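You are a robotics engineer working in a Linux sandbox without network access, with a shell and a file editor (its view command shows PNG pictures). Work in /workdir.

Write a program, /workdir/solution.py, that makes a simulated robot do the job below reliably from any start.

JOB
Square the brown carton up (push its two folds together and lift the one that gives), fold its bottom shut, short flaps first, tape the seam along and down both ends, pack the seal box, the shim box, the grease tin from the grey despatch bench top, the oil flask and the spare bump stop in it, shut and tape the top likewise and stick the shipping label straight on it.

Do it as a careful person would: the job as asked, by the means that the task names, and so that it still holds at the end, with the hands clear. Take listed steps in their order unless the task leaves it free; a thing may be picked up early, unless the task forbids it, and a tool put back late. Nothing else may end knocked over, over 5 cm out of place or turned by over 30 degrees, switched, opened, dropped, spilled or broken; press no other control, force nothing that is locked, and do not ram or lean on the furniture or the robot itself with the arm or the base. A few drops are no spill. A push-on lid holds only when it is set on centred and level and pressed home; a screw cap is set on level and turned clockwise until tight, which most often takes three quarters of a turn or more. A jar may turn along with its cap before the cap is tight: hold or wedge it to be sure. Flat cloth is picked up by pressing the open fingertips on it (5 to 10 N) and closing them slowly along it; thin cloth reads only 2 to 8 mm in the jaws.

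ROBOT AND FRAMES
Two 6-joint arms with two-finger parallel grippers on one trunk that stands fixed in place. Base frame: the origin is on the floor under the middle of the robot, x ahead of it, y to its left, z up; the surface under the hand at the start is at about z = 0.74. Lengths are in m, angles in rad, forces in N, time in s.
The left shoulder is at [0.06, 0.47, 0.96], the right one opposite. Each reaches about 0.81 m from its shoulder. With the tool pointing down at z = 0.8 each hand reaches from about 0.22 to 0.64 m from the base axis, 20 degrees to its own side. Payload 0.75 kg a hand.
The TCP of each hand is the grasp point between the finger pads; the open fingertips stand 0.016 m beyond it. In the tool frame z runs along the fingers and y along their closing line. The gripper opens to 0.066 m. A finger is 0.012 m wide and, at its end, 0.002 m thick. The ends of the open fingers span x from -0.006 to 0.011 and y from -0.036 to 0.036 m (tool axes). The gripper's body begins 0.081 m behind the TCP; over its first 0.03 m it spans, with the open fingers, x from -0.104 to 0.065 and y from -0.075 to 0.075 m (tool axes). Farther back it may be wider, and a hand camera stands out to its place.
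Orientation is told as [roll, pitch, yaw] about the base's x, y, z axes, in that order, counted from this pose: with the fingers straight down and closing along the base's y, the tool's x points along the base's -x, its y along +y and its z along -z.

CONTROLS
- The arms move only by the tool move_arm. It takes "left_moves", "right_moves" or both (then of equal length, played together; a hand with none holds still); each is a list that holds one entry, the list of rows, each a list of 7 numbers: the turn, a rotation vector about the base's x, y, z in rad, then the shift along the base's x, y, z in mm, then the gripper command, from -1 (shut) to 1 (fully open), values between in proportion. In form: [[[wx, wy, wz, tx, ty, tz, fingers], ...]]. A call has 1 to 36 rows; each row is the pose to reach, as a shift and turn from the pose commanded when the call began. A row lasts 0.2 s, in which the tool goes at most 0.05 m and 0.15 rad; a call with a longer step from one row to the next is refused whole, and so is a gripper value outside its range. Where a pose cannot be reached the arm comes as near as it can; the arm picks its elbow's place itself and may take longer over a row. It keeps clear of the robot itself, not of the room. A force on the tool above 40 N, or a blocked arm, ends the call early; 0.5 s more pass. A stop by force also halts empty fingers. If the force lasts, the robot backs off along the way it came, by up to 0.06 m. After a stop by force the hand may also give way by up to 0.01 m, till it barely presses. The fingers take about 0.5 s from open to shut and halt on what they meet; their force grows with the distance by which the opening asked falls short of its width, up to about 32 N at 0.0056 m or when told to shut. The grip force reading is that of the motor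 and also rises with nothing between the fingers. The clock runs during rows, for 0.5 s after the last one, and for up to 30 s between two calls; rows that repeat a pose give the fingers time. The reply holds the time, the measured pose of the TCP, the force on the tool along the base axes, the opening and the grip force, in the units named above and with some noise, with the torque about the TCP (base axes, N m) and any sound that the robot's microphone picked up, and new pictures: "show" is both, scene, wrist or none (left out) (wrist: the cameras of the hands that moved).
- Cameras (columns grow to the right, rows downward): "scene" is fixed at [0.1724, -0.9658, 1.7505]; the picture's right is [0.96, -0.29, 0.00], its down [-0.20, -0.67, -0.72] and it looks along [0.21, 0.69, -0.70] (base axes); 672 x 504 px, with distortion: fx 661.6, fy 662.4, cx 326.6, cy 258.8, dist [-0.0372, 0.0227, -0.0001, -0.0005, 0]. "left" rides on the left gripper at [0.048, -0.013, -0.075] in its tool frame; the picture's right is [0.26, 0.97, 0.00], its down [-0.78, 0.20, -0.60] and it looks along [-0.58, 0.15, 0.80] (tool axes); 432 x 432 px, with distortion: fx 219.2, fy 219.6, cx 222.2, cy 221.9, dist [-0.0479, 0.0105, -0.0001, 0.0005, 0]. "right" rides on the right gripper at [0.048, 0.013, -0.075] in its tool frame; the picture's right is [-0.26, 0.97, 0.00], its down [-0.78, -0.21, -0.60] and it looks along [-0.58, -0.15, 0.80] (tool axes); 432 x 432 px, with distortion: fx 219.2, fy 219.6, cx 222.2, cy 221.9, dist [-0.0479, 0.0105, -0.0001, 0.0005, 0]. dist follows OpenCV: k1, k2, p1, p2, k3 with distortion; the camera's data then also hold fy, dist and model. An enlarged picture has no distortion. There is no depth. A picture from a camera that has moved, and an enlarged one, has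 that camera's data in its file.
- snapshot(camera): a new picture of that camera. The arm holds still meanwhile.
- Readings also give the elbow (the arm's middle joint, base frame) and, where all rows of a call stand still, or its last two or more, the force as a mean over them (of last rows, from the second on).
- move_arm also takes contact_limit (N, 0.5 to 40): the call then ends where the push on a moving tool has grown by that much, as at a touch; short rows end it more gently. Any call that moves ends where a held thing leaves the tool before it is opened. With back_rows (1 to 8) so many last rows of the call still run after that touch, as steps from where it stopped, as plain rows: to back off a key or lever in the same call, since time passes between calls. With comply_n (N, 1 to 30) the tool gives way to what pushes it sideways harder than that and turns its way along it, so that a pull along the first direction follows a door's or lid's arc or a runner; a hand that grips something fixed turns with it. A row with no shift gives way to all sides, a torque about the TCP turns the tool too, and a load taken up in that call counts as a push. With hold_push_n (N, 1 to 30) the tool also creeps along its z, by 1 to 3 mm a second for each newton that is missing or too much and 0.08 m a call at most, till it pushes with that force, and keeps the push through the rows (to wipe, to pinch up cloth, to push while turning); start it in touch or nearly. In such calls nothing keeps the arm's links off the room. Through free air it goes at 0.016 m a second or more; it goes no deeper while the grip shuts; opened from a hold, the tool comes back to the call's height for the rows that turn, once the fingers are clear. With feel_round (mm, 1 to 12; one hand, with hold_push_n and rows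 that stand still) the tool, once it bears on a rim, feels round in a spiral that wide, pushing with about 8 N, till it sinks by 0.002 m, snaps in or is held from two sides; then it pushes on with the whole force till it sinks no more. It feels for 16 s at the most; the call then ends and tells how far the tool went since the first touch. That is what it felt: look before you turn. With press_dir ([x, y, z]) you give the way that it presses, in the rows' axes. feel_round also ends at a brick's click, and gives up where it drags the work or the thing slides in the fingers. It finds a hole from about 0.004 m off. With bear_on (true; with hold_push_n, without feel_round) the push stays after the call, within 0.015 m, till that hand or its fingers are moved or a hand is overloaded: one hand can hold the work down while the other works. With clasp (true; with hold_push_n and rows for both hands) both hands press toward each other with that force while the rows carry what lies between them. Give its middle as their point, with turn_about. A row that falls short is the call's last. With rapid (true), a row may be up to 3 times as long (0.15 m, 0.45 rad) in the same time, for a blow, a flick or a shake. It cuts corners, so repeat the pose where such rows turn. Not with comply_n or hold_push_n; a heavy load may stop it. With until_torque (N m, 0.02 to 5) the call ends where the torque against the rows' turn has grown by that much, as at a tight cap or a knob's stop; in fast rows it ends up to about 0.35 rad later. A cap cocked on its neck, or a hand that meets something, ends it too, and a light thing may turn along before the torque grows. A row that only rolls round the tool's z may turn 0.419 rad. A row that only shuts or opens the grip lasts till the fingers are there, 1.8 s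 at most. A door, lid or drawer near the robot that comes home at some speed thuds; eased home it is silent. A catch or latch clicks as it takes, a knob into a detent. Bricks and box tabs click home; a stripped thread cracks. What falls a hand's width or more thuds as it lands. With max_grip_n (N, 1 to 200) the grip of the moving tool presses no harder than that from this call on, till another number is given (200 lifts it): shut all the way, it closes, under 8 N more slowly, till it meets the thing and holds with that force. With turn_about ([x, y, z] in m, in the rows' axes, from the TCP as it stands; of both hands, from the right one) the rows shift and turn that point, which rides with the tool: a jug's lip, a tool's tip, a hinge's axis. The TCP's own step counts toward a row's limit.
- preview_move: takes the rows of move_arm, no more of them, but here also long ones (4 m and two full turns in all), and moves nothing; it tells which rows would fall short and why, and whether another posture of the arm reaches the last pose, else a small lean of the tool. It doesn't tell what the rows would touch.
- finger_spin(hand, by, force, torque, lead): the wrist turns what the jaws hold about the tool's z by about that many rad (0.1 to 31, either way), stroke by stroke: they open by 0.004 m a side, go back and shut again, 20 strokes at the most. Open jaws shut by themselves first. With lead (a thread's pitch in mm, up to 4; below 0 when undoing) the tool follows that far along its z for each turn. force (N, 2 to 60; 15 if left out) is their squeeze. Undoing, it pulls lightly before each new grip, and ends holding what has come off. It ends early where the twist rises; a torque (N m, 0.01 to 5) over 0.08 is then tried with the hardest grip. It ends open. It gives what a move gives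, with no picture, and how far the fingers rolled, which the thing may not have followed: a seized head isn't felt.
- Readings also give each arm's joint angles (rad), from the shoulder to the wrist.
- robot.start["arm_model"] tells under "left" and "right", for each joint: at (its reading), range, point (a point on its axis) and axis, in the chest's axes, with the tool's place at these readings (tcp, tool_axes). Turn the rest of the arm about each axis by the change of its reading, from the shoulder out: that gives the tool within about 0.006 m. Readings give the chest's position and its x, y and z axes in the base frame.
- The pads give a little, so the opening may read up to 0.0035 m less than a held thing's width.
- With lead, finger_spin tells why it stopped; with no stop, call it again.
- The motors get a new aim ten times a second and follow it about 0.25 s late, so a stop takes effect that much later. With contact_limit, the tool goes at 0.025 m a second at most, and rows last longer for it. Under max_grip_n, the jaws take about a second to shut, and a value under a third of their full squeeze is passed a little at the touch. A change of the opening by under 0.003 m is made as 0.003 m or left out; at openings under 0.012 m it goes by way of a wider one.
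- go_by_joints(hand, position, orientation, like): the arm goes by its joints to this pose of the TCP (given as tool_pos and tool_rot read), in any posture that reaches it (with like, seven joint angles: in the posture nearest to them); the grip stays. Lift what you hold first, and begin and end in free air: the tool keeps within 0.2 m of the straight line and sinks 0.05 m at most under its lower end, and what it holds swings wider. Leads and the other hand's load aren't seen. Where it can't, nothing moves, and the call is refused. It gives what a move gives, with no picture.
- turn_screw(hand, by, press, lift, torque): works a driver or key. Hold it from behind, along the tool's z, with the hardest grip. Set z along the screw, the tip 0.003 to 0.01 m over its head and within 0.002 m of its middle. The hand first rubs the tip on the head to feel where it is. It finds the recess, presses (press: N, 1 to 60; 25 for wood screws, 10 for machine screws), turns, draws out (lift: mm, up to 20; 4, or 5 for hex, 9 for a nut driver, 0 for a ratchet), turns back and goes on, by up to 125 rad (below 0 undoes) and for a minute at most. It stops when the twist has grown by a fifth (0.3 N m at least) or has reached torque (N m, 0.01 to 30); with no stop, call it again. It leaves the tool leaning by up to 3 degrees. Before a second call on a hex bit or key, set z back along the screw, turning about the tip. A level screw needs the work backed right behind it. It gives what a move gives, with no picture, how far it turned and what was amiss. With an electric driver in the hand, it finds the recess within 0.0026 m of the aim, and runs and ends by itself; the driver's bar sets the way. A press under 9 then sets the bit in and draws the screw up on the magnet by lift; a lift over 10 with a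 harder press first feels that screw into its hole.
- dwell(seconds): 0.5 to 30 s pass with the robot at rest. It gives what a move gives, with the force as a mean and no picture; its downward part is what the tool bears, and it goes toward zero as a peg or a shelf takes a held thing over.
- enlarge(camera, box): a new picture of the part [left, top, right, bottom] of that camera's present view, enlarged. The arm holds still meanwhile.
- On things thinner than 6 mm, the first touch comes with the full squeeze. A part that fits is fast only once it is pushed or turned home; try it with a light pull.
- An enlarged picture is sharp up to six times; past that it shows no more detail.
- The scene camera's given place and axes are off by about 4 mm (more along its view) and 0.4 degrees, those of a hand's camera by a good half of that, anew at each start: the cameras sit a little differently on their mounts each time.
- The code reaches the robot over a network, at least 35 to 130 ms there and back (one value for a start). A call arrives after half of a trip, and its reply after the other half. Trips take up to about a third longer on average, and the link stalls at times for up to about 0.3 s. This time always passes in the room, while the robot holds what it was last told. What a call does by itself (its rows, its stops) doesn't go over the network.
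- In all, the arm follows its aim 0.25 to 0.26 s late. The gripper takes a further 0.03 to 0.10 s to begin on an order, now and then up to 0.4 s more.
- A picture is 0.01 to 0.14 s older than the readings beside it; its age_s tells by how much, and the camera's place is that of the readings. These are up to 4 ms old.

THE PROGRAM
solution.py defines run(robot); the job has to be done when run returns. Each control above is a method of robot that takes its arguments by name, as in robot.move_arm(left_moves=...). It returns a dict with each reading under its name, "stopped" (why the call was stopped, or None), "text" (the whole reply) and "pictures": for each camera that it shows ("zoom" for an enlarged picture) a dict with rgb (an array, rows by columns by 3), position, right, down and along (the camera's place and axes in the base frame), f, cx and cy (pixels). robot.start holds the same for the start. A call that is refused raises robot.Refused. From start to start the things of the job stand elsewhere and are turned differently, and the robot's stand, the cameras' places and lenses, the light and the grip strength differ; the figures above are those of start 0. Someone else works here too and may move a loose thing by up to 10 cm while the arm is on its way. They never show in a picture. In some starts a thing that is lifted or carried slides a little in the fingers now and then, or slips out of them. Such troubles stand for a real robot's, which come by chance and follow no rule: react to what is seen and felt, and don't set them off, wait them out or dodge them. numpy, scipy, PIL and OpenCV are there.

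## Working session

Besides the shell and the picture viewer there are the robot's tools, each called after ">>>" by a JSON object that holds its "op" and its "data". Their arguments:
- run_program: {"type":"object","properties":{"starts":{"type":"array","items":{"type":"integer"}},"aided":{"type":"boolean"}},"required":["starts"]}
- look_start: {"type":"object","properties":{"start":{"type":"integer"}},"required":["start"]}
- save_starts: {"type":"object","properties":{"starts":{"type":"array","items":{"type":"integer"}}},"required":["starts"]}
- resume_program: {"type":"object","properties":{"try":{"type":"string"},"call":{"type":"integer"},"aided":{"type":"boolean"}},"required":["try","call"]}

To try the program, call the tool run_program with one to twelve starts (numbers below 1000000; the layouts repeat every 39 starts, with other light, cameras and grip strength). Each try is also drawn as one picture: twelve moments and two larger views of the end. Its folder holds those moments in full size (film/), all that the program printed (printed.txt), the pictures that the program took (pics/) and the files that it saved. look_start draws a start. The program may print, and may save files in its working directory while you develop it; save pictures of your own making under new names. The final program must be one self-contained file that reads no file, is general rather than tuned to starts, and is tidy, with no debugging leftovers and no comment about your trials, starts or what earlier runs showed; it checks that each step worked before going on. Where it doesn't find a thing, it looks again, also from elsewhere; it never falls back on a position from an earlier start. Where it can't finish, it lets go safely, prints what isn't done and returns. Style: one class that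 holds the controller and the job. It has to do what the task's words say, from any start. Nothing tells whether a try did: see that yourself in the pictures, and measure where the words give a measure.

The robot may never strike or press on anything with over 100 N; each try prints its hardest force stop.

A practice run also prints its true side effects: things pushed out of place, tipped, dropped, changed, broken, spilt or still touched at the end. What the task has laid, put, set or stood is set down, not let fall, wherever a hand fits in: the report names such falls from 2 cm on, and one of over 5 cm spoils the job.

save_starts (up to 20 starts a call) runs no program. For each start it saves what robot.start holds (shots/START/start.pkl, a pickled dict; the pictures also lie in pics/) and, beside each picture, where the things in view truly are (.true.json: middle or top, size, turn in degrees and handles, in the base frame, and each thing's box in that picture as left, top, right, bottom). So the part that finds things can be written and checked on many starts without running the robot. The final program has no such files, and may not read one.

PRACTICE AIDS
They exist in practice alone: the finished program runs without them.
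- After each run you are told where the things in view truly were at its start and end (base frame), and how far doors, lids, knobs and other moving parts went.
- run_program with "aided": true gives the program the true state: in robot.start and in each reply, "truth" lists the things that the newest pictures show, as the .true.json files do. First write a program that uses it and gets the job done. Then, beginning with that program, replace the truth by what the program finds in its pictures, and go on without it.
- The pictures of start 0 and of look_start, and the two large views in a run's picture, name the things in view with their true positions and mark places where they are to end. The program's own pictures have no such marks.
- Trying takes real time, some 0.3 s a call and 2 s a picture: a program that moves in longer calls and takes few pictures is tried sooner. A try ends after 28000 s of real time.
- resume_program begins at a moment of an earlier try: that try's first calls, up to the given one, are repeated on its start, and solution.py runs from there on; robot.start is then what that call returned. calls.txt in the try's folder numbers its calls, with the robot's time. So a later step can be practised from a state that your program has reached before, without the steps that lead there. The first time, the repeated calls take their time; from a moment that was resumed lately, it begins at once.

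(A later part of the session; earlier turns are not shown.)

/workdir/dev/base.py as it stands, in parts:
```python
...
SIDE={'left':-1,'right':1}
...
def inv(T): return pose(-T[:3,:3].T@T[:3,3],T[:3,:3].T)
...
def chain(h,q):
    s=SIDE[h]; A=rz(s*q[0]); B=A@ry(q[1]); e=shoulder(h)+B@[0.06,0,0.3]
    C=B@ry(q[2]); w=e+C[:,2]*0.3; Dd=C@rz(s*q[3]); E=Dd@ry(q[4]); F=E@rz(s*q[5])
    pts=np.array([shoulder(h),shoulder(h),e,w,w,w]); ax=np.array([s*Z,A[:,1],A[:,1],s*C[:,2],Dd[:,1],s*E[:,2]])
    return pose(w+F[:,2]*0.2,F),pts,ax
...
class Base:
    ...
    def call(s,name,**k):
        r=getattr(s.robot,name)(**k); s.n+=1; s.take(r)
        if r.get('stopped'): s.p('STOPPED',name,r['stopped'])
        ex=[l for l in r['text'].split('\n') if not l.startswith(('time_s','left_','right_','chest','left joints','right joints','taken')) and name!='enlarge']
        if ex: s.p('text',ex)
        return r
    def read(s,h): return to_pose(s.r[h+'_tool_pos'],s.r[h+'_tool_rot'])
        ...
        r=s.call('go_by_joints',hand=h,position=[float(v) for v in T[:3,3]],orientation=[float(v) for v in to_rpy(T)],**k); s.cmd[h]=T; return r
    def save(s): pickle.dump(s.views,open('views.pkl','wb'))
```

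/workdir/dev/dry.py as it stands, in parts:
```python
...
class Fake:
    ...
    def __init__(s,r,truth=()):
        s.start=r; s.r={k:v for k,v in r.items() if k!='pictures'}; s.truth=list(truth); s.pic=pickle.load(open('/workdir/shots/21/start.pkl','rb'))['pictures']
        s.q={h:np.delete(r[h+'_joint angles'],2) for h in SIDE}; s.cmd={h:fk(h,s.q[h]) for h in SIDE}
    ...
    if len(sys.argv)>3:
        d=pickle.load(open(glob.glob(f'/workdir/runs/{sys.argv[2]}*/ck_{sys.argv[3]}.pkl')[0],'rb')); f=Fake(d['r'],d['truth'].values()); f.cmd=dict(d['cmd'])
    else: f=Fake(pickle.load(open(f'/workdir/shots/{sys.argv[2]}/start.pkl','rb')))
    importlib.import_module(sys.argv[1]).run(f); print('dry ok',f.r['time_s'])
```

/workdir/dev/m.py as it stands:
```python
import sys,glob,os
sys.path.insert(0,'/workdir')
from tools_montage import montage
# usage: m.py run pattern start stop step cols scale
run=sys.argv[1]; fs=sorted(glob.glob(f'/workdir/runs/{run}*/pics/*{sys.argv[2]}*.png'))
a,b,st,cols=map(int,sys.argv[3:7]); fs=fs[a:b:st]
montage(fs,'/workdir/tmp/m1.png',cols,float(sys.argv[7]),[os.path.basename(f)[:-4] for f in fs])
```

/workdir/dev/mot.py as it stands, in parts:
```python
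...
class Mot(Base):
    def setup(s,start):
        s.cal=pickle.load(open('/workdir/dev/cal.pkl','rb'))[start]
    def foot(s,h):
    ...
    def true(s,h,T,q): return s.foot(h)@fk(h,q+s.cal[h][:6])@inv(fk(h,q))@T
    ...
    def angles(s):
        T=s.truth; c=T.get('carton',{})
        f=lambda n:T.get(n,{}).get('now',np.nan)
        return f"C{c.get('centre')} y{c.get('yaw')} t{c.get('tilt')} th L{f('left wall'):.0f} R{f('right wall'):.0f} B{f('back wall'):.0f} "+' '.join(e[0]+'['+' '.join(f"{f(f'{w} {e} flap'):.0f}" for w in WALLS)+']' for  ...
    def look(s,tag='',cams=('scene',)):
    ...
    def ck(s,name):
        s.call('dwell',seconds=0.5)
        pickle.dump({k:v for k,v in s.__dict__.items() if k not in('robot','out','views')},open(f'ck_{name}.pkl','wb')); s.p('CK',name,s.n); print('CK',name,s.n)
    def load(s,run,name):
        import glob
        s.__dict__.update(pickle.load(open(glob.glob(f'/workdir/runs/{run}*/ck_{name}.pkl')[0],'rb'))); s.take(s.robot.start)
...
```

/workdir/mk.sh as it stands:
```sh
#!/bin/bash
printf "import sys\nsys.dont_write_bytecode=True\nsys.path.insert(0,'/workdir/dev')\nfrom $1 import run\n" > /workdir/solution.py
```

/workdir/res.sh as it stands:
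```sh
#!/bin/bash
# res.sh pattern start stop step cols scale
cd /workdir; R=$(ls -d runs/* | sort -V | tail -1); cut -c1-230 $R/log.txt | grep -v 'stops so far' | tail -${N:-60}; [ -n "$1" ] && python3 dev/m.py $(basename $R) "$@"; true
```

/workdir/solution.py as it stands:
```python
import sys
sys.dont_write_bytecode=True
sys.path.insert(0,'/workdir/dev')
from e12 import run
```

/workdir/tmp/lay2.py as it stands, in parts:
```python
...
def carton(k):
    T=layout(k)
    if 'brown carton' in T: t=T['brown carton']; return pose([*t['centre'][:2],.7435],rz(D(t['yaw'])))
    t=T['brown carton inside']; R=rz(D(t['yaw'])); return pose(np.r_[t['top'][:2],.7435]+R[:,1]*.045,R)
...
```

```bash
cd /workdir && cat > tmp/sag.py <<'E'
import sys; sys.path.insert(0,'/workdir/dev')
from base import *
def grav(h,q):
    T,P,A=chain(h,q); c=[(P[1]+P[2])/2,(P[2]+P[3])/2,P[3]+T[:3,2]*.09]
    g=lambda j,p:np.cross(p-P[j],-Z)@A[j]
    return np.array([[g(j,c[k]) if j<=(1,3,5)[k] else 0 for k in range(3)] for j in range(6)])
import matplotlib
E
sed -i '$d' tmp/sag.py; cat >> tmp/sag.py <<'E'
for run in('021_start21','021_start4'):
    d=pickle.load(open(f'/workdir/runs/{run}/sag.pkl','rb'))
    for h in SIDE:
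        q0,q1,qm=[np.array([x[h][k] for x in d]) for k in range(3)]; F=np.array([x[h][4] for x in d]); G=np.array([grav(h,q) for q in q1])
        e=qm-q1; dq=q1-q0; print(run,h,'late drift',np.abs([x['late'][h]-x[h][2] for x in d if 'late' in x]).mean(0)*1e3)
        for j in range(6):
            big=np.abs(dq[:,j])>.04; cols=[np.ones(len(e)),np.sign(dq[:,j])]+([G[:,j].sum(1),np.sign(dq[:,j])*np.abs(G[:,j].sum(1))] if j else [])
            A=np.array(cols).T; x=np.linalg.lstsq(A[big],e[big,j],rcond=None)[0]; print(' j',j+1,'coef mrad',(x*1e3).round(1),'std',(e[:,j].std()*1e3).round(1),'res',((A@x-e[:,j])[big].std()*1e3).round(1),'mean g',G[:,j].sum(1).mean().round(2),big.sum())
E
python3 tmp/sag.py
```

```text
021_start21 left late drift [0.429 1.    1.071 0.714 1.786 0.357]
 j 1 coef mrad [-0.9 -3.4] std 7.1 res 4.8 mean g 0.0 17
 j 2 coef mrad [-5.8 -6.7  9.7 -8.6] std 9.9 res 6.6 mean g 0.42 21
 j 3 coef mrad [ 25.2 -18.2 -66.3  24.4] std 7.5 res 4.4 mean g 0.43 28
 j 4 coef mrad [  4.6  -9.1 -31.9  51.8] std 11.1 res 8.4 mean g 0.04 49
 j 5 coef mrad [  0.3  -5.  -44.5  58.8] std 8.6 res 8.0 mean g -0.01 30
 j 6 coef mrad [-14.6  -3.5   0.   -0. ] std 11.4 res 10.5 mean g -0.0 38
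021_start21 right late drift [0.429 0.357 1.071 0.643 0.929 0.071]
 j 1 coef mrad [-0.   0.2] std 7.3 res 7.4 mean g 0.0 25
 j 2 coef mrad [ 31.9  -7.6 -32.4  -3.1] std 16.5 res 8.5 mean g 0.67 18
 j 3 coef mrad [  98.8  -33.8 -248.6   65.5] std 14.0 res 11.3 mean g 0.45 24
 j 4 coef mrad [ 13.1  -2.5 617.5 151. ] std 18.0 res 12.8 mean g -0.02 43
 j 5 coef mrad [  4.5  -1.  320.4 129.2] std 9.2 res 6.8 mean g 0.01 31
 j 6 coef mrad [ 1.5 -2.5 -0.  -0. ] std 19.0 res 19.7 mean g 0.0 47
021_start4 left late drift [0.    0.714 1.286 1.143 0.357 0.   ]
 j 1 coef mrad [ 1.1 -2.6] std 3.8 res 3.6 mean g 0.0 26
 j 2 coef mrad [ -7.4  -5.   24.1 -16.5] std 17.2 res 11.9 mean g 0.82 21
 j 3 coef mrad [ -48.3   95.5   51.9 -217.6] std 20.0 res 19.8 mean g 0.44 23
 j 4 coef mrad [ -6.   -1.4 -81.3 -81.2] std 7.6 res 6.0 mean g -0.03 44
 j 5 coef mrad [   3.8    1.8  333.5 -155.1] std 10.8 res 5.8 mean g 0.01 27
 j 6 coef mrad [14.2 -1.  -0.  -0. ] std 11.7 res 11.6 mean g 0.0 44
021_start4 right late drift [1.286 0.714 1.286 1.357 0.429 1.857]
 j 1 coef mrad [-15.4  -5.3] std 12.1 res 13.2 mean g 0.0 21
 j 2 coef mrad [ 0.2 -9.6  1.9  7.1] std 9.7 res 8.9 mean g 0.25 17
 j 3 coef mrad [  48.3  -26.8 -105.3   44.2] std 7.9 res 4.5 mean g 0.48 22
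 j 4 coef mrad [ 37.2  -8.  764.4 107.7] std 27.0 res 17.0 mean g -0.02 45
 j 5 coef mrad [   3.8    4.6  146.3 -159.3] std 11.6 res 7.4 mean g 0.03 24
 j 6 coef mrad [-19.   -1.8   0.   -0. ] std 32.8 res 33.6 mean g -0.0 44
```

```bash
cd /workdir && cat > tmp/sag2.py <<'E'
import sys; sys.path.insert(0,'/workdir/dev')
from base import *
def grav(h,q):
    T,P,A=chain(h,q); c=[(P[1]+P[2])/2,(P[2]+P[3])/2,P[3]+T[:3,2]*.09-T[:3,0]*.02]
    return np.array([sum(np.cross(c[k]-P[j],-Z)@A[j]*m for k,m in enumerate((1,1,1)) if j<=(1,3,5)[k]) for j in range(6)])
def jac(h,q):
    T,P,A=chain(h,q); return np.r_[np.cross(A,T[:3,3]-P).T,A.T]
for run in('021_start21','021_start4'):
    d=pickle.load(open(f'/workdir/runs/{run}/sag.pkl','rb'))
    for h in SIDE:
        q0,q1,qm=[np.array([x[h][k] for x in d]) for k in range(3)]; F=np.array([x[h][4] for x in d]); G=np.array([grav(h,q) for q in q1]); Ji=np.array([np.linalg.inv(jac(h,q)) for q in q1])
        e=qm-q1
        def model(x):
            out=[]; p=q0[0].copy()
            for n in range(len(e)):
                c=q1[n]+Ji[n]@x[:6]+G[n]*x[6:12]; b=np.abs(x[12:18]+x[18:24]*np.abs(G[n])); p=np.clip(p,c-b,c+b); out.append(p)
            return np.array(out)
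        r=least_squares(lambda x:np.r_[(model(x)-qm)[1:].ravel()*1e3,x[18:24]*20,x[6:12]*5],np.r_[np.zeros(12),np.ones(6)*.005,np.zeros(6)],loss='soft_l1'); x=r.x*1e3
        E=model(r.x)-qm; print(run,h,'off',x[:6].round(1),'g',x[6:12].round(0),'fr',x[12:18].round(1),'fg',x[18:].round(0),'\n   res',(E[1:].std(0)*1e3).round(1),'mm',np.std([jac(h,q)[:3]@v for q,v in zip(q1[1:],E[1:])],0)*1e3,'raw',np.std([jac(h,q)[:3]@v for q,v in zip(q1,e)],0)*1e3)
E
python3 tmp/sag2.py
```

```text
021_start21 left off [ 1.1 -0.8  5.7 -9.3 -7.4 -9.1] g [  0.  14.  20.  32.  19. 755.] fr [3.2 6.3 2.1 8.3 4.3 4.4] fg [  0.   3.  10. -45. -20.  46.] 
   res [4.9 3.1 4.6 7.1 3.7 8.4] mm [0.854 0.747 1.105] raw [1.383 1.535 3.152]
021_start21 right off [ 1.2  1.2  6.9  1.3 -8.8 -3.2] g [ -0.  12.  16.   9. -11.   3.] fr [1.1 7.9 7.3 3.7 4.4 2.8] fg [ 0.  5.  1.  1. -8. -1.] 
   res [ 7.3  4.8  8.  18.7  7.6 15.7] mm [0.965 0.944 1.465] raw [2.324 1.579 5.554]
021_start4 left off [ -0.7   0.7   9.7  -2.6 -11.8   8.4] g [  -0.   21.    4.   36. -211.  130.] fr [ 1.8  5.9 10.2 -0.5  5.   3.5] fg [  0.   8.  -8.  78. -31. -18.] 
   res [ 3.   6.1 10.3  6.4  5.6  6.4] mm [1.204 0.903 1.927] raw [2.659 1.741 6.673]
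021_start4 right off [-0.   0.6  4.7  3.   9.5 14.1] g [  -0.  -12.   35.    8. -169.  155.] fr [ 2.4  3.7 -8.1  4.9 -0.5 -2.3] fg [  0.  -2.  30. -22.  72.   4.] 
   res [ 6.9  9.5  6.9  8.1 15.7 10.2] mm [1.644 0.937 2.377] raw [1.917 1.213 3.314]
```

```bash
mkdir -p /workdir/src && cd /workdir && cat > src/a_geom.py <<'E'
import cv2
import numpy as np
from scipy.ndimage import map_coordinates
from scipy.optimize import least_squares
from scipy.spatial.transform import Rotation

X, Y, Z = np.eye(3)
DEG = np.pi / 180
TABLE = 0.74
SIDE = {"left": 1, "right": -1}
JOINT_LOW = np.array([-3.05, -1.815, 0.035, -3.05, -1.83, -3.05])
JOINT_HIGH = np.array([3.05, 1.22, 3.106, 3.05, 2.199, 3.05])
TOOL_DOWN = np.diag([-1.0, 1.0, -1.0])
FINGERTIP = np.array([0.0025, 0.0, 0.016])

# Carton: inner length and width, card thickness, and for the long and the short sides the
# crease's distance from the walls' middle and the flap's length.
LENGTH, WIDTH, CARD = 0.24, 0.17, 0.0035
CREASE, FLAP, SLOT = (0.051, 0.047), (0.085, 0.086), 0.004


class Trouble(Exception):
    """A step of the job cannot be finished."""


# ---------------------------------------------------------------- geometry


def rot(vector):
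    return cv2.Rodrigues(np.asarray(vector, float))[0]


def rotvec(matrix):
    return Rotation.from_matrix(matrix[:3, :3]).as_rotvec()


def unit(vector):
    return np.asarray(vector, float) / np.linalg.norm(vector)


def wrap(angle, period=2 * np.pi):
    return (angle + period / 2) % period - period / 2


def heading(angle):
    return np.array([np.cos(angle), np.sin(angle), 0.0])


def bearing(vector):
    return np.arctan2(vector[1], vector[0])


def pose(position=(0, 0, 0), axes=np.eye(3)):
    result = np.eye(4)
    result[:3, :3], result[:3, 3] = axes, position
    return result


def inverse(frame):
    return pose(-frame[:3, :3].T @ frame[:3, 3], frame[:3, :3].T)


def apply(frame, points):
    return np.asarray(points, float) @ frame[:3, :3].T + frame[:3, 3]


def shifted(frame, step):
    return pose(step) @ frame


def turned(frame, vector, about):
    return pose(about - rot(vector) @ about, rot(vector)) @ frame


def nudged(frame, change):
    """The frame shifted by change[:3] and turned in its place by change[3:]."""
    return pose(frame[:3, 3] + change[:3], rot(change[3:]) @ frame[:3, :3])


def difference(start, end):
    return np.r_[end[:3, 3] - start[:3, 3], rotvec(end[:3, :3] @ start[:3, :3].T)]


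def blend(start, end, share):
    return nudged(start, difference(start, end) * share)


def axes(z, x):
    """Axes with z as given and x as near as can be to the given one."""
    z = unit(z)
    x = unit(x - z * np.dot(x, z))
    return np.c_[x, np.cross(z, x), z]


def tip_pose(point, z, x):
    """Tool pose with the middle between the fingertips at point."""
    return pose(point, axes(z, x)) @ pose(-FINGERTIP)


def slope(towards, angle):
    """Direction that runs along towards and dips by angle."""
    return np.cos(angle) * unit(towards) - np.sin(angle) * Z


# ---------------------------------------------------------------- arms


def shoulder(hand):
    return np.array([0.06, 0.47 * SIDE[hand], 0.96])


def chain(hand, joints):
    """Tool pose, elbow and wrist for the six joint angles."""
    turn = -SIDE[hand] * Z
    upper = rot(turn * joints[0]) @ rot(Y * joints[1])
    fore = upper @ rot(Y * joints[2])
    tool = fore @ rot(turn * joints[3]) @ rot(Y * joints[4]) @ rot(turn * joints[5])
    elbow = shoulder(hand) + upper @ [0.06, 0, 0.3]
    wrist = elbow + 0.3 * fore[:, 2]
    return pose(wrist + 0.2 * tool[:, 2], tool), elbow, wrist


def forward(hand, joints):
    return chain(hand, joints)[0]


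def joints_for(hand, frame, near, any_posture=False):
    """Joint angles for a tool pose and their margin to the arm's limits (below 0: out of reach).

    They follow on from near; with any_posture the wrist may also be rolled round to stay in range.
    """
    sign = -SIDE[hand]
    wrist = frame[:3, 3] - 0.2 * frame[:3, 2] - shoulder(hand)
    upper, crook, reach = np.hypot(0.06, 0.3), np.arctan2(0.06, 0.3), np.linalg.norm(wrist)
    bend = np.arccos(np.clip((reach**2 - upper**2 - 0.09) / (0.6 * upper), -1, 1))
    lean = np.arctan2(np.hypot(*wrist[:2]), wrist[2]) - np.arctan2(0.3 * np.sin(bend), upper + 0.3 * np.cos(bend))
    rest = (rot(Z * bearing(wrist)) @ rot(Y * (lean + bend))).T @ frame[:3, :3]
    options = []
    for flip in (1, -1):
        joints = np.array([sign * bearing(wrist), lean - crook, bend + crook, sign * bearing(flip * rest[:, 2]),
                           flip * np.arccos(np.clip(rest[2, 2], -1, 1)), sign * bearing(flip * rest[2] * [-1, 1, 0])])
        if not any_posture:
            joints[[3, 5]] = near[[3, 5]] + wrap(joints[[3, 5]] - near[[3, 5]])
        margin = min((joints - JOINT_LOW).min(), (JOINT_HIGH - joints).min())
        cost = np.abs(joints - near)[3:] @ [1, 1, 0.5] + any_posture * 10 * max(0, 0.3 - margin)
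        options.append((cost, joints, min(margin, 10 * (0.603 - reach))))
    return min(options, key=lambda option: option[0])[1:]


# ---------------------------------------------------------------- carton


def carton_panels(frame, corner=np.pi / 2, flaps=np.zeros(8)):
    """Middles, axes and half sizes of the four walls, the four upper and the four lower flaps.

    The frame lies in the middle of the walls, x along the long ones and z along the creases between
    them. Each group runs -y, +x, +y, -x. Corner is the angle between the walls, 0 when flat.
    """
    across = np.array([np.cos(corner), np.sin(corner), 0.0])
    middles, turns, halves = np.zeros((12, 3)), np.zeros((12, 3, 3)), np.zeros((12, 3))
    for i in range(4):
        sign, short = (1 if i < 2 else -1), i % 2
        along, size = (sign * across, WIDTH) if short else (sign * X, LENGTH)
        foot = sign * X * LENGTH / 2 if short else -sign * across * WIDTH / 2
        out = np.array([along[1], -along[0], 0.0])
        middles[i], turns[i], halves[i] = foot + out * CARD / 2, [along, Z, out], [size / 2, CREASE[short], CARD / 2]
        for k, up in ((4 + i, Z), (8 + i, -Z)):
            cos, sin = np.cos(flaps[k - 4]), np.sin(flaps[k - 4])
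            run, face = cos * up - sin * out, cos * out + sin * up
            middles[k] = foot + up * CREASE[short] + run * FLAP[short] / 2 + face * CARD / 2
            turns[k], halves[k] = [along, run, face], [size / 2 - SLOT, FLAP[short] / 2, CARD / 2]
    return apply(frame, middles), turns @ frame[:3, :3].T, halves
E
cat > src/c_motion.py <<'E'
class Packer:
    """Moves the two arms, looks through the cameras and does the job."""

    def __init__(self, robot):
        self.robot = robot
        self.state = dict(robot.start)
        self.errors = {hand: np.zeros(18) for hand in SIDE}
        self.command = {hand: self.reading(hand) for hand in SIDE}
        self.goal = dict(self.command)
        self.sag = {hand: np.zeros(6) for hand in SIDE}
        self.grip = {hand: 1.0 for hand in SIDE}
        self.mount = {hand: inverse(self.reading(hand)) @ camera_pose(robot.start["pictures"][hand]) for hand in SIDE}

    # ------------------------------------------------------------ readings

    def call(self, name, **arguments):
        reply = getattr(self.robot, name)(**arguments)
        self.state.update(reply)
        return reply

    def reading(self, hand):
        turn = Rotation.from_euler("xyz", self.state[hand + "_tool_rot"]).as_matrix()
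        return pose(self.state[hand + "_tool_pos"], turn @ TOOL_DOWN)

    def joints(self, hand):
        return np.delete(self.state[hand + "_joint angles"], 2)

    def tool(self, hand):
        """Where the tool truly is."""
        return true_pose(hand, self.errors[hand], self.reading(hand), self.joints(hand))

    def solve(self, hand, frame, near, any_posture=False):
        """Joint readings at which the tool is truly at frame, and their margin."""
        errors = self.errors[hand]
        joints, margin = joints_for(hand, inverse(arm_foot(hand, errors)) @ frame, near, any_posture)
        return joints - errors[:6], margin

    # ------------------------------------------------------------ moving

    def play(self, rows, grip, **options):
        """Sends the arms through rows of joint angles. Tells whether they got through."""
        self.grip.update(grip or {})
        frames = {hand: [forward(hand, joints) for joints in rows[hand]] for hand in rows}
        for first in range(0, len(next(iter(rows.values()))), 36):
            moves = {}
            for hand in rows:
                steps = [difference(self.command[hand], frame) for frame in frames[hand][first:first + 36]]
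                moves[hand + "_moves"] = [[np.r_[step[3:], 1000 * step[:3], self.grip[hand]].tolist() for step in steps]]
            reply = self.call("move_arm", **moves, **options)
            for hand in rows:
                self.command[hand] = frames[hand][first:first + 36][-1]
            if reply["stopped"]:
                for hand in rows:
                    self.command[hand], self.goal[hand] = self.reading(hand), self.tool(hand)
                return False
        return True

    def move(self, speed=0.15, spin=0.6, grip=None, rest=1, free=(), options=None, **paths):
        """Takes each named hand along straight lines through its pose or poses, both in step.

        The hands in free touch nothing at the end, so they tell how far their arms sag.
        """
        paths = {hand: [path] if isinstance(path, np.ndarray) else list(path) for hand, path in paths.items()}
        legs = max([1] + [len(path) for path in paths.values()])
        for hand in grip or {}:
            paths.setdefault(hand, [self.goal[hand]] * legs)
        times, routes, rows = np.full(legs, 1e-3), {}, {}
        for hand, path in paths.items():
            now = true_pose(hand, self.errors[hand], self.command[hand], self.joints(hand))
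            routes[hand] = [now] + [nudged(frame, self.sag[hand]) for frame in path]
            steps = np.array([difference(a, b) for a, b in zip(routes[hand], routes[hand][1:])])
            times = np.max([times, np.linalg.norm(steps[:, :3], axis=1) / speed,
                            np.linalg.norm(steps[:, 3:], axis=1) / spin], axis=0)
        clock = np.linspace(0, times.sum(), int(times.sum() / 0.2) + 2)[1:]
        marks = np.r_[np.interp(clock, np.r_[0, np.cumsum(times)], np.arange(legs + 1)), [legs] * rest]
        for hand, route in routes.items():
            joints, rows[hand] = self.joints(hand), []
            for mark in marks:
                leg = min(int(mark), legs - 1)
                joints, margin = self.solve(hand, blend(route[leg], route[leg + 1], mark - leg), joints)
                if margin < -0.1:
                    raise Trouble(f"the {hand} arm cannot reach {route[leg + 1][:3, 3].round(2)}")
                rows[hand].append(joints)
        self.goal.update({hand: path[-1] for hand, path in paths.items()})
        done = self.play(rows, grip, **(options or {}))
        if done:
            self.learn_sag(free)
        return done

    def swing(self, grip=None, **targets):
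        """Takes each named hand through free air by its joints to its pose."""
        ends, count = {}, 1
        for hand, frame in targets.items():
            start = joints_for(hand, self.command[hand], self.joints(hand))[0]
            end, margin = self.solve(hand, nudged(frame, self.sag[hand]), start, any_posture=True)
            if margin < -0.1:
                raise Trouble(f"the {hand} arm cannot reach {frame[:3, 3].round(2)}")
            way = [forward(hand, joints) for joints in np.linspace(start, end, 11)]
            steps = np.array([difference(a, b) for a, b in zip(way, way[1:])])
            count = max(count, 10 * np.linalg.norm(steps[:, :3], axis=1).max() / 0.045,
                        10 * np.linalg.norm(steps[:, 3:], axis=1).max() / 0.14, np.abs(end - start).max() / 0.2)
            ends[hand] = start, end
        self.goal.update(targets)
        rows = {hand: [*np.linspace(start, end, int(count) + 2)[1:], end] for hand, (start, end) in ends.items()}
        if not self.play(rows, grip):
            raise Trouble("an arm met something on its way")
        self.learn_sag(targets)

    def learn_sag(self, hands):
        for hand in hands:
            change = self.sag[hand] + 0.8 * difference(self.tool(hand), self.goal[hand])
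            self.sag[hand] = np.clip(change, -np.repeat([0.03, 0.12], 3), np.repeat([0.03, 0.12], 3))

    def settle(self, *hands):
        """Brings hands that touch nothing exactly to their goals."""
        for _ in range(2):
            off = [hand for hand in hands if np.linalg.norm((self.tool(hand) - self.goal[hand])[:3, 3]) > 0.0015]
            if off:
                self.move(free=off, **{hand: self.goal[hand] for hand in off})

    def back_off(self, hand, distance):
        return self.goal[hand] @ pose(-distance * Z)

    # ------------------------------------------------------------ looking

    def picture(self, camera, box=None):
        """A picture with its camera's name and the readings that it was taken at."""
        if box is None:
            reply = self.call("snapshot", camera=camera)
        else:
            reply = self.call("enlarge", camera=camera, box=[int(edge) for edge in box])
        view = dict(next(iter(reply["pictures"].values())), camera=camera)
        if camera in SIDE:
            view.update(reading=self.reading(camera), joints=self.joints(camera))
        return view

E
cat > src/b_vision.py <<'E'
def arm_foot(hand, errors):
    return shifted(turned(np.eye(4), errors[6:9], shoulder(hand)), errors[9:12])


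def true_pose(hand, errors, reading, joints):
    """True tool pose for a reading. Errors: six joint offsets, the arm's turn and shift, its camera's."""
    return arm_foot(hand, errors) @ forward(hand, joints + errors[:6]) @ inverse(forward(hand, joints)) @ reading


def camera_pose(view):
    left, _, right = np.linalg.svd(np.array([view["right"], view["down"], view["along"]], float).T)
    return pose(view["position"], left @ right)
E
cat > dev/lab.py <<'E'
"""dev wrapper round src/*: logging, truth, checkpoints"""
import glob,pickle,os,sys,json,time
for _f in sorted(glob.glob('/workdir/src/*.py')):
    if os.path.basename(_f)[0] in 'ab': exec(compile(open(_f).read(),_f,'exec'))
_fs=[f for f in sorted(glob.glob('/workdir/src/*.py')) if os.path.basename(f)[0] not in 'abz']
open('/workdir/tmp/_cls.py','w').write(''.join(open(f).read() for f in _fs)); exec(compile(open('/workdir/tmp/_cls.py').read(),'/workdir/tmp/_cls.py','exec'))
np.set_printoptions(precision=3,suppress=True,linewidth=200)
WALLS=('front','right','back','left')
class Lab(Packer):
    def __init__(s,robot,start=None,resume=None):
        s.robot=robot; s.out=open('log.txt','w'); s.views=[]
        if resume:
            s.__dict__.update(pickle.load(open(glob.glob(f'/workdir/runs/{resume[0]}*/ck_{resume[1]}.pkl')[0],'rb'))); s.state.update(robot.start); return
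        super().__init__(robot); s.n=0; s.truth={}; s.true_flaps=np.zeros(8); s.take(robot.start)
        if start is not None: s.errors=pickle.load(open('/workdir/dev/cal.pkl','rb'))[start]; s.goal={h:s.tool(h) for h in SIDE}
    def p(s,*a): print(f'[{s.n} {s.state.get("time_s"):.0f}]',*a,file=s.out,flush=True)
    def take(s,r):
        for t in r.get('truth',[]) or []: s.truth[t['name'].replace('brown carton ','').replace('brown ','')]=t
    def call(s,name,**k):
        r=super().call(name,**k); s.n+=1; s.take(r)
        ex=[l[:200] for l in r['text'].split('\n') if not l.startswith(('time_s','left_','right_','chest','left joints','right joints','taken','stops so')) and name!='enlarge']
        if ex: s.p('text',ex)
        return r
    def picture(s,camera,box=None):
        v=super().picture(camera,box); v['n']=s.n; v['truth']=dict(s.truth); s.views.append(v); return v
    def st(s,*a,hands=SIDE):
        s.p(*a,*[f"{h[0].upper()} {s.tool(h)[:3,3]} e{((s.tool(h)-s.goal[h])[:3,3]*1e3).round(0)} F{np.round(s.state[h+'_force']).astype(int)} o{s.state[h+'_opening']:.4f}" for h in hands])
    def true_carton(s):
        """frame with z to the bottom flaps, corner angle, flaps (bottom, top)"""
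        T=s.truth; th=[T[w]['now'] if w!='back wall' else 180-T[w]['now'] for w in('left wall','right wall','back wall') if w in T]; th=np.mean(th)*DEG if th else np.pi/2
        names=['carton','right wall','back wall','left wall']+[f'{w} {e} flap' for e in('bottom','top') for w in WALLS]
        for k,n in enumerate(names[4:]):
            if n in T: s.true_flaps[k]=T[n]['now']*DEG
        M=carton_panels(np.eye(4),th,s.true_flaps)[0]; K=[k for k,n in enumerate(names) if n in T]
        if len(K)<3: return None,th,s.true_flaps
        A=M[K]; B=np.array([T[names[k]]['centre'] for k in K]); R=Rotation.align_vectors(B-B.mean(0),A-A.mean(0))[0].as_matrix()
        return pose(B.mean(0)-R@A.mean(0),R),th,s.true_flaps.copy()
    def look(s,tag='',cams=('scene',)):
        s.truth={}
        for c in cams: s.picture(c)
        C,th,f=s.true_carton(); T=s.truth; fl=' '.join(e[0]+'['+' '.join(f"{T[f'{w} {e} flap']['now']:.0f}" if f'{w} {e} flap' in T else '?' for w in WALLS)+']' for e in('bottom','top'))
        s.p(tag,*(() if C is None else ('C',C[:3,3],'x',C[:3,0].round(2),'z',C[:3,2].round(2))),f'th{th/DEG:.0f}',fl,*[k for k in T if 'tape' in k and 'gun' not in k]); return C,th,f
    def ck(s,name):
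        s.call('dwell',seconds=0.5); d={k:v for k,v in s.__dict__.items() if k not in('robot','out','views')}; d['state']={k:v for k,v in s.state.items() if k!='pictures'}
        pickle.dump(d,open(f'ck_{name}.pkl','wb')); s.p('CK',name,s.n); print('CK',name,s.n)
    def save(s): pickle.dump(s.views,open('views.pkl','wb'))
E
python3 - <<'E'
s=open('/workdir/dev/dry.py').read()
s=s.replace("f=Fake(d['r'],d['truth'].values()); f.cmd=dict(d['cmd'])","f=Fake(d['state'],d['truth'].values()); f.cmd=dict(d['command'])")
s=s.replace("else: f=Fake(pickle.load(open(f'/workdir/shots/{sys.argv[2]}/start.pkl','rb')))","else: f=Fake(pickle.load(open(f'/workdir/shots/{sys.argv[2]}/start.pkl','rb')),json.load(open(f'/workdir/shots/{sys.argv[2]}/pics/000_scene.true.json'))['things'])")
open('/workdir/dev/dry.py','w').write(s)
E
cat > dev/f1.py <<'E'
from lab import *
def square(s,F):
    """F: frame at the left fold on the table, x to the right fold"""
    def stop(x,z): return F@tip_pose([x,0,z],slope(X,45*DEG),-Z)
    def hook(corner,push=0.,lift=0.,slide=0.):
        dip=np.interp(corner,[65*DEG,88*DEG],[75*DEG,93*DEG]); R=axes(slope(-X,dip),Y)
        top=np.array([LENGTH+WIDTH*np.cos(corner)-0.066-push+slide,0,2*CARD+WIDTH*np.sin(corner)+lift])
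        inner=np.cross(R[:,2],Y)*np.sign(np.cross(R[:,2],Y)[0])*-0.033
        return F@pose(top-inner,R)@pose(-FINGERTIP)
    flat=2*DEG
    s.swing(left=shifted(stop(-0.014,0.005),Z*.1),right=hook(flat,-0.014,0.1))
    s.move(left=stop(-0.014,0.02),right=hook(flat,-0.014,0.02),free=SIDE); s.settle(*SIDE); s.st('pre')
    s.move(left=stop(-0.014,0.002),right=hook(flat,-0.014,0.003),speed=.05); s.st('down'); s.look()
    s.move(left=stop(0.006,0.002),right=hook(flat,0.014,0.005),speed=.03); s.st('push'); s.look()
    def arc(a,b,n=8,**k):
        T=np.linspace(a,b,n)[1:]*DEG
        return [hook(t,np.interp(t/DEG,[10,40,70,85],[.014,.008,.008,.004]),np.interp(t/DEG,[30,55,80],[.005,.002,-.014])) for t in T]
    s.move(right=arc(2,20),speed=.04); s.st(); s.look('20')
    s.move(right=arc(20,55),speed=.08); s.st(); s.look('55')
    s.move(right=arc(55,90),speed=.08); s.st(); s.look('90')
    s.move(left=[stop(-.03,.015),stop(-.06,.1),stop(-.12,.2)],free=['left'])
    s.move(right=arc(90,115),speed=.08); s.st(); s.look('115')
    slide=WIDTH*(np.cos(115*DEG)-np.cos(137*DEG))
    s.move(right=hook(137*DEG,.004,-.004,slide),speed=.05,rest=4); s.st(); s.look('137')
    s.move(right=[hook(t*DEG,.004,np.interp(t,[90,137],[.012,-.004]),slide) for t in np.linspace(137,90,8)[1:]],speed=.08); s.st(); s.look('up')
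    s.move(right=shifted(s.goal['right'],[0,-.05,.06]),free=['right']); return s.look('free')
def stand(s,C):
    mid=C[:3,3]; long=unit(C[:3,0]*[1,1,0]); tilt=25*DEG
    def hold(h,gap): 
        out=-SIDE[h]*long; return tip_pose(mid+out*(LENGTH/2+CARD+gap),slope(-out,tilt),-Z)
    s.swing(**{h:shifted(hold(h,.05),Z*.08) for h in SIDE}); s.move(**{h:hold(h,.015) for h in SIDE},free=SIDE); s.settle(*SIDE)
    s.move(**{h:hold(h,-.010) for h in SIDE},speed=.04); s.st('clasp'); s.look()
    rel={h:inverse(C)@s.goal[h] for h in SIDE}
    def at(a,extra=0):
        P=turned(C,-long*a,mid); P[2,3]=TABLE+(WIDTH/2+CARD)*np.cos(a)+(CREASE[0]+FLAP[0])*np.sin(a)+extra; return P
    way=[at(0,.025)]+[at(a*DEG,.025) for a in(15,30,45)]
    s.move(**{h:[P@rel[h] for P in way] for h in SIDE},speed=.08); s.st(); s.look('45')
    way=[at(a*DEG,.025) for a in(60,75,90)]
    s.move(**{h:[P@rel[h] for P in way] for h in SIDE},speed=.08); s.st(); s.look('90')
    s.move(**{h:at(90*DEG,-.001)@rel[h] for h in SIDE},speed=.04); s.st(); s.look('down')
    s.move(**{h:[shifted(s.goal[h],-SIDE[h]*long*.03),shifted(s.goal[h],-SIDE[h]*long*.06+Z*.1)] for h in SIDE},speed=.08,free=SIDE); return s.look('stood')
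def run(robot):
    s=Lab(robot,21)
    C,th,f=square(s,pose([0.37,0.055,TABLE],rot(-Z*np.pi/2))); s.ck('squared')
    if th<60*DEG: C=pose([.37,-.12,.829],axes(-X,-Y))
    stand(s,C); s.ck('stood'); s.save()
E
./mk.sh f1; cd dev; python3 dry.py f1 21
```

```text
Traceback (most recent call last):
  File "/workdir/dev/dry.py", line 32, in <module>
    importlib.import_module(sys.argv[1]).run(f); print('dry ok',f.r['time_s'])
    ~~~~~~~~~~~~~~~~~~~~~~~~~~~~~~~~~~~~~~~~^^^
  File "/workdir/dev/f1.py", line 44, in run
    C,th,f=square(s,pose([0.37,0.055,TABLE],rot(-Z*np.pi/2))); s.ck('squared')
           ~~~~~~^^^^^^^^^^^^^^^^^^^^^^^^^^^^^^^^^^^^^^^^^^^^
  File "/workdir/dev/f1.py", line 20, in square
    s.move(right=arc(55,90),speed=.08); s.st(); s.look('90')
    ~~~~~~^^^^^^^^^^^^^^^^^^^^^^^^^^^^
  File "/workdir/tmp/_cls.py", line 82, in move
    raise Trouble(f"the {hand} arm cannot reach {route[leg + 1][:3, 3].round(2)}")
lab.Trouble: the right arm cannot reach [ 0.37 -0.15  0.92]
```

```bash
cd /workdir && sed -i 's/R=axes(slope(-X,dip),Y)/R=axes(slope(-X,dip),-Y)/' dev/f1.py && cd dev; python3 dry.py f1 21
```

```text
CK squared 22
CK stood 35
dry ok 43.0
```

>>> {"op": "run_program", "data": {"starts": [21], "aided": true}}

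```text
start 21: the program ran to its end; ended at 52 s after 39 calls; force stops 0; side effects: none; picture: runs/022_start21/film.png
truly, at the start (base frame, m): brown carton middle [0.37, -0.065, 0.742], turned -90.0 degrees; seal box middle [0.255, 0.235, 0.756], turned -87.0 degrees; brown carton inside top [0.325, -0.065, 0.828], turned -90.0 degrees; shim box middle [0.565, 0.08, 0.751], turned 93.0 degrees; grease tin middle [0.33, 0.135, 0.753], turned -80.0 degrees; oil flask middle [0.34, 0.243, 0.755], turned -93.0 degrees; spare bump stop middle [0.433, 0.264, 0.76], turned -16.0 degrees; shipping label middle [0.525, 0.195, 0.815], turned -90.0 degrees; brown carton left wall middle [0.37, -0.03, 0.749], turned to 2.0 degrees (shut 90.0, open 0.0); brown carton left bottom flap middle [0.28, -0.03, 0.749], turned to 0.0 degrees (shut 90.0, open 0.0); brown carton front bottom flap middle [0.276, -0.065, 0.742], turned to 0.0 degrees (shut 90.0, open 0.0); brown carton left top flap middle [0.46, -0.03, 0.749], turned to 0.0 degrees (shut 90.0, open 0.0); brown carton front top flap middle [0.464, -0.065, 0.742], turned to 0.0 degrees (shut 90.0, open 0.0); brown carton back wall middle [0.37, -0.235, 0.752], turned to 178.0 degrees (shut 90.0, open 0.0); brown carton back bottom flap middle [0.276, -0.235, 0.752], turned to 0.0 degrees (shut 90.0, open 0.0); brown carton back top flap middle [0.464, -0.235, 0.752], turned to 0.0 degrees (shut 90.0, open 0.0)
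truly, at the end (base frame, m): brown carton middle [0.391, -0.038, 0.742], turned -88.0 degrees; seal box middle [0.255, 0.235, 0.756], turned -87.0 degrees; brown carton inside top [0.347, -0.039, 0.829], turned -88.0 degrees; shim box middle [0.565, 0.08, 0.751], turned 93.0 degrees; grease tin middle [0.33, 0.154, 0.753], turned -78.0 degrees; oil flask middle [0.34, 0.243, 0.755], turned -93.0 degrees; spare bump stop middle [0.433, 0.264, 0.76], turned -16.0 degrees; shipping label middle [0.525, 0.195, 0.815], turned -90.0 degrees; brown carton left wall middle [0.39, -0.003, 0.749], turned to 2.0 degrees (shut 90.0, open 0.0); brown carton back wall middle [0.397, -0.208, 0.752], turned to 178.0 degrees (shut 90.0, open 0.0); brown carton left bottom flap middle [0.301, -0.005, 0.748], turned to 0.3 degrees (shut 90.0, open 0.0); brown carton back bottom flap middle [0.303, -0.21, 0.751], turned to 0.3 degrees (shut 90.0, open 0.0); brown carton left top flap middle [0.48, 0.0, 0.748], turned to 0.3 degrees (shut 90.0, open 0.0); brown carton front bottom flap middle [0.298, -0.041, 0.742], turned to -0.0 degrees (shut 90.0, open 0.0); brown carton back top flap middle [0.49, -0.205, 0.751], turned to 0.3 degrees (shut 90.0, open 0.0); brown carton front top flap middle [0.485, -0.035, 0.742], turned to -0.0 degrees (shut 90.0, open 0.0)
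truly, parts that move: brown carton left wall turns from 90 (shut) to 0 (open) degrees: 2 at the start, 2 to 2 on the way, 2 at the end; brown carton left bottom flap turns from 90 (shut) to 0 (open) degrees: 0 at the start, 0 to 0.3 on the way, 0.3 at the end; brown carton front bottom flap turns from 90 (shut) to 0 (open) degrees: 0 at the start, 0 to 0 on the way, -0 at the end; brown carton left top flap turns from 90 (shut) to 0 (open) degrees: 0 at the start, 0 to 0.3 on the way, 0.3 at the end; brown carton front top flap turns from 90 (shut) to 0 (open) degrees: 0 at the start, 0 to 0 on the way, -0 at the end; brown carton back wall turns from 90 (shut) to 0 (open) degrees: 178 at the start, 178 to 178 on the way, 178 at the end; brown carton back bottom flap turns from 90 (shut) to 0 (open) degrees: 0 at the start, 0 to 0.3 on the way, 0.3 at the end; brown carton back top flap turns from 90 (shut) to 0 (open) degrees: 0 at the start, 0 to 0.3 on the way, 0.3 at the end
CK squared 24
CK stood 39
```

```bash
cd /workdir && ./res.sh scene 1 17 1 4 0.45 | grep -v CK
```

```text
[4 8] pre L [0.368 0.08  0.771] e[-2.  2. -2.] F[-6  6  4] o0.0661 R [ 0.371 -0.339  0.779] e[-1.  0. -1.] F[-2 -1  1] o0.0661
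[5 9] down L [0.37  0.077 0.758] e[-0. -1.  3.] F[-5  3  6] o0.0661 R [ 0.372 -0.338  0.765] e[-0.  1.  2.] F[-5 -2 10] o0.0658
[6 9]  C [ 0.37  -0.15   0.747] x [ 0. -1. -0.] z [-1. -0.  0.] th2 b[? -0 0 0] t[? -0 0 ?]
[7 11] push L [0.38  0.067 0.758] e[10.  8.  3.] F[-8 14 13] o0.0661 R [ 0.375 -0.325  0.765] e[  3. -14.  -0.] F[ -7 -11  10] o0.0661
[8 11]  C [ 0.37  -0.149  0.747] x [-0. -1. -0.] z [-1.  0. -0.] th2 b[? -0 0 ?] t[? -0 0 0]
[9 13] L [0.38  0.066 0.758] e[10.  8.  3.] F[-8 14 13] o0.0661 R [ 0.374 -0.322  0.807] e[  2. -20. -10.] F[  0 -11  -7] o0.0661
[10 13] 20 C [ 0.369 -0.148  0.768] x [-0.   -0.99  0.11] z [-1.  0. -0.] th2 b[? -0 0 ?] t[? -0 0 0]
[11 16] text ['stopped in row 8 (right hand): the arm was blocked (hand on something outside); the commanded pose is now the measured one']
[11 16] L [0.386 0.072 0.758] e[16. 14.  3.] F[0 2 1] o0.0658 R [ 0.397 -0.299  0.885] e[0. 0. 0.] F[2 0 2] o0.0661
[12 16] 55 C [ 0.384 -0.133  0.808] x [ 0.03 -0.95  0.3 ] z [-1.   -0.03 -0.  ] th2 b[? -0 ? 0] t[? -0 0 0]
[13 18] text ['stopped in row 7 (right hand): the arm was blocked (hand on something outside); the commanded pose is now the measured one']
[13 18] L [0.398 0.086 0.759] e[28. 28.  3.] F[-2  3  1] o0.0661 R [ 0.407 -0.284  0.889] e[0. 0. 0.] F[10  3 -2] o0.0661
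[14 18] 90 C [ 0.395 -0.119  0.81 ] x [ 0.03 -0.95  0.31] z [-1.   -0.03 -0.  ] th2 b[? -0 ? 0] t[? -0 0 0]
[16 24] L [0.399 0.209 0.952] e[29. 25. -1.] F[ 1 -1 -6] o0.0661 R [ 0.376 -0.075  0.903] e[ 4.  0. -2.] F[ -8 -10  -1] o0.0661
[17 24] 115 C [ 0.394 -0.123  0.747] x [ 0.03 -1.    0.  ] z [-1.   -0.03  0.  ] th2 b[-0 ? 0 0] t[-0 ? 0 0]
[18 26] L [0.399 0.209 0.953] e[29. 25. -0.] F[ 2 -1 -4] o0.0661 R [ 0.377 -0.074  0.878] e[4. 1. 2.] F[ 1 -1  4] o0.0661
[19 26] 137 C [ 0.394 -0.123  0.747] x [ 0.03 -1.    0.  ] z [-1.   -0.03  0.  ] th2 b[-0 ? 0 0] t[-0 ? 0 0]
[20 29] L [0.4   0.209 0.954] e[30. 25.  0.] F[ 2 -1 -4] o0.0661 R [ 0.375 -0.197  0.938] e[ 2.  2. -8.] F[10  8  0] o0.0661
[21 29] up C [ 0.394 -0.123  0.747] x [ 0.03 -1.    0.  ] z [-1.   -0.03  0.  ] th2 b[-0 -0 0 ?] t[? -0 0 ?]
[23 30] free C [ 0.394 -0.123  0.747] x [ 0.03 -1.   -0.  ] z [-1.   -0.03 -0.  ] th2 b[? -0 0 ?] t[? -0 0 ?]
[29 41] clasp L [0.37  0.008 0.838] e[-0.  1. -0.] F[-4  4  4] o0.0661 R [ 0.367 -0.248  0.836] e[-3. -1. -2.] F[-6 -1  4] o0.0661
[30 41]  C [ 0.394 -0.123  0.747] x [ 0.03 -1.    0.  ] z [-1.   -0.03 -0.  ] th2 b[-0 -0 0 0] t[? -0 ? 0]
[31 44] L [0.376 0.006 0.928] e[-1. -1. -2.] F[-9  6  3] o0.0661 R [ 0.375 -0.245  0.927] e[-1.  2. -4.] F[-5  0  2] o0.0661
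[32 44] 45 C [ 0.394 -0.123  0.747] x [ 0.03 -1.    0.  ] z [-1.   -0.03 -0.  ] th2 b[-0 -0 0 0] t[? ? ? 0]
[33 46] L [0.376 0.006 0.898] e[-3. -1. -3.] F[-8  5  3] o0.0661 R [ 0.376 -0.246  0.898] e[-3.  1. -3.] F[-7  0  4] o0.0661
[34 46] 90 C [ 0.394 -0.123  0.747] x [ 0.03 -1.    0.  ] z [-1.   -0.03 -0.  ] th2 b[-0 -0 0 0] t[? ? ? 0]
[35 48] L [0.377 0.006 0.872] e[-2. -1. -3.] F[-7  5  5] o0.0661 R [ 0.376 -0.246  0.873] e[-3.  1. -2.] F[-4  1  4] o0.0661
[36 48] down C [ 0.394 -0.123  0.747] x [ 0.03 -1.    0.  ] z [-1.   -0.03 -0.  ] th2 b[-0 -0 0 0] t[? ? ? 0]
[38 50] stood C [ 0.394 -0.123  0.747] x [ 0.03 -1.    0.  ] z [-1.   -0.03  0.  ] th2 b[-0 ? 0 0] t[-0 ? 0 0]
```

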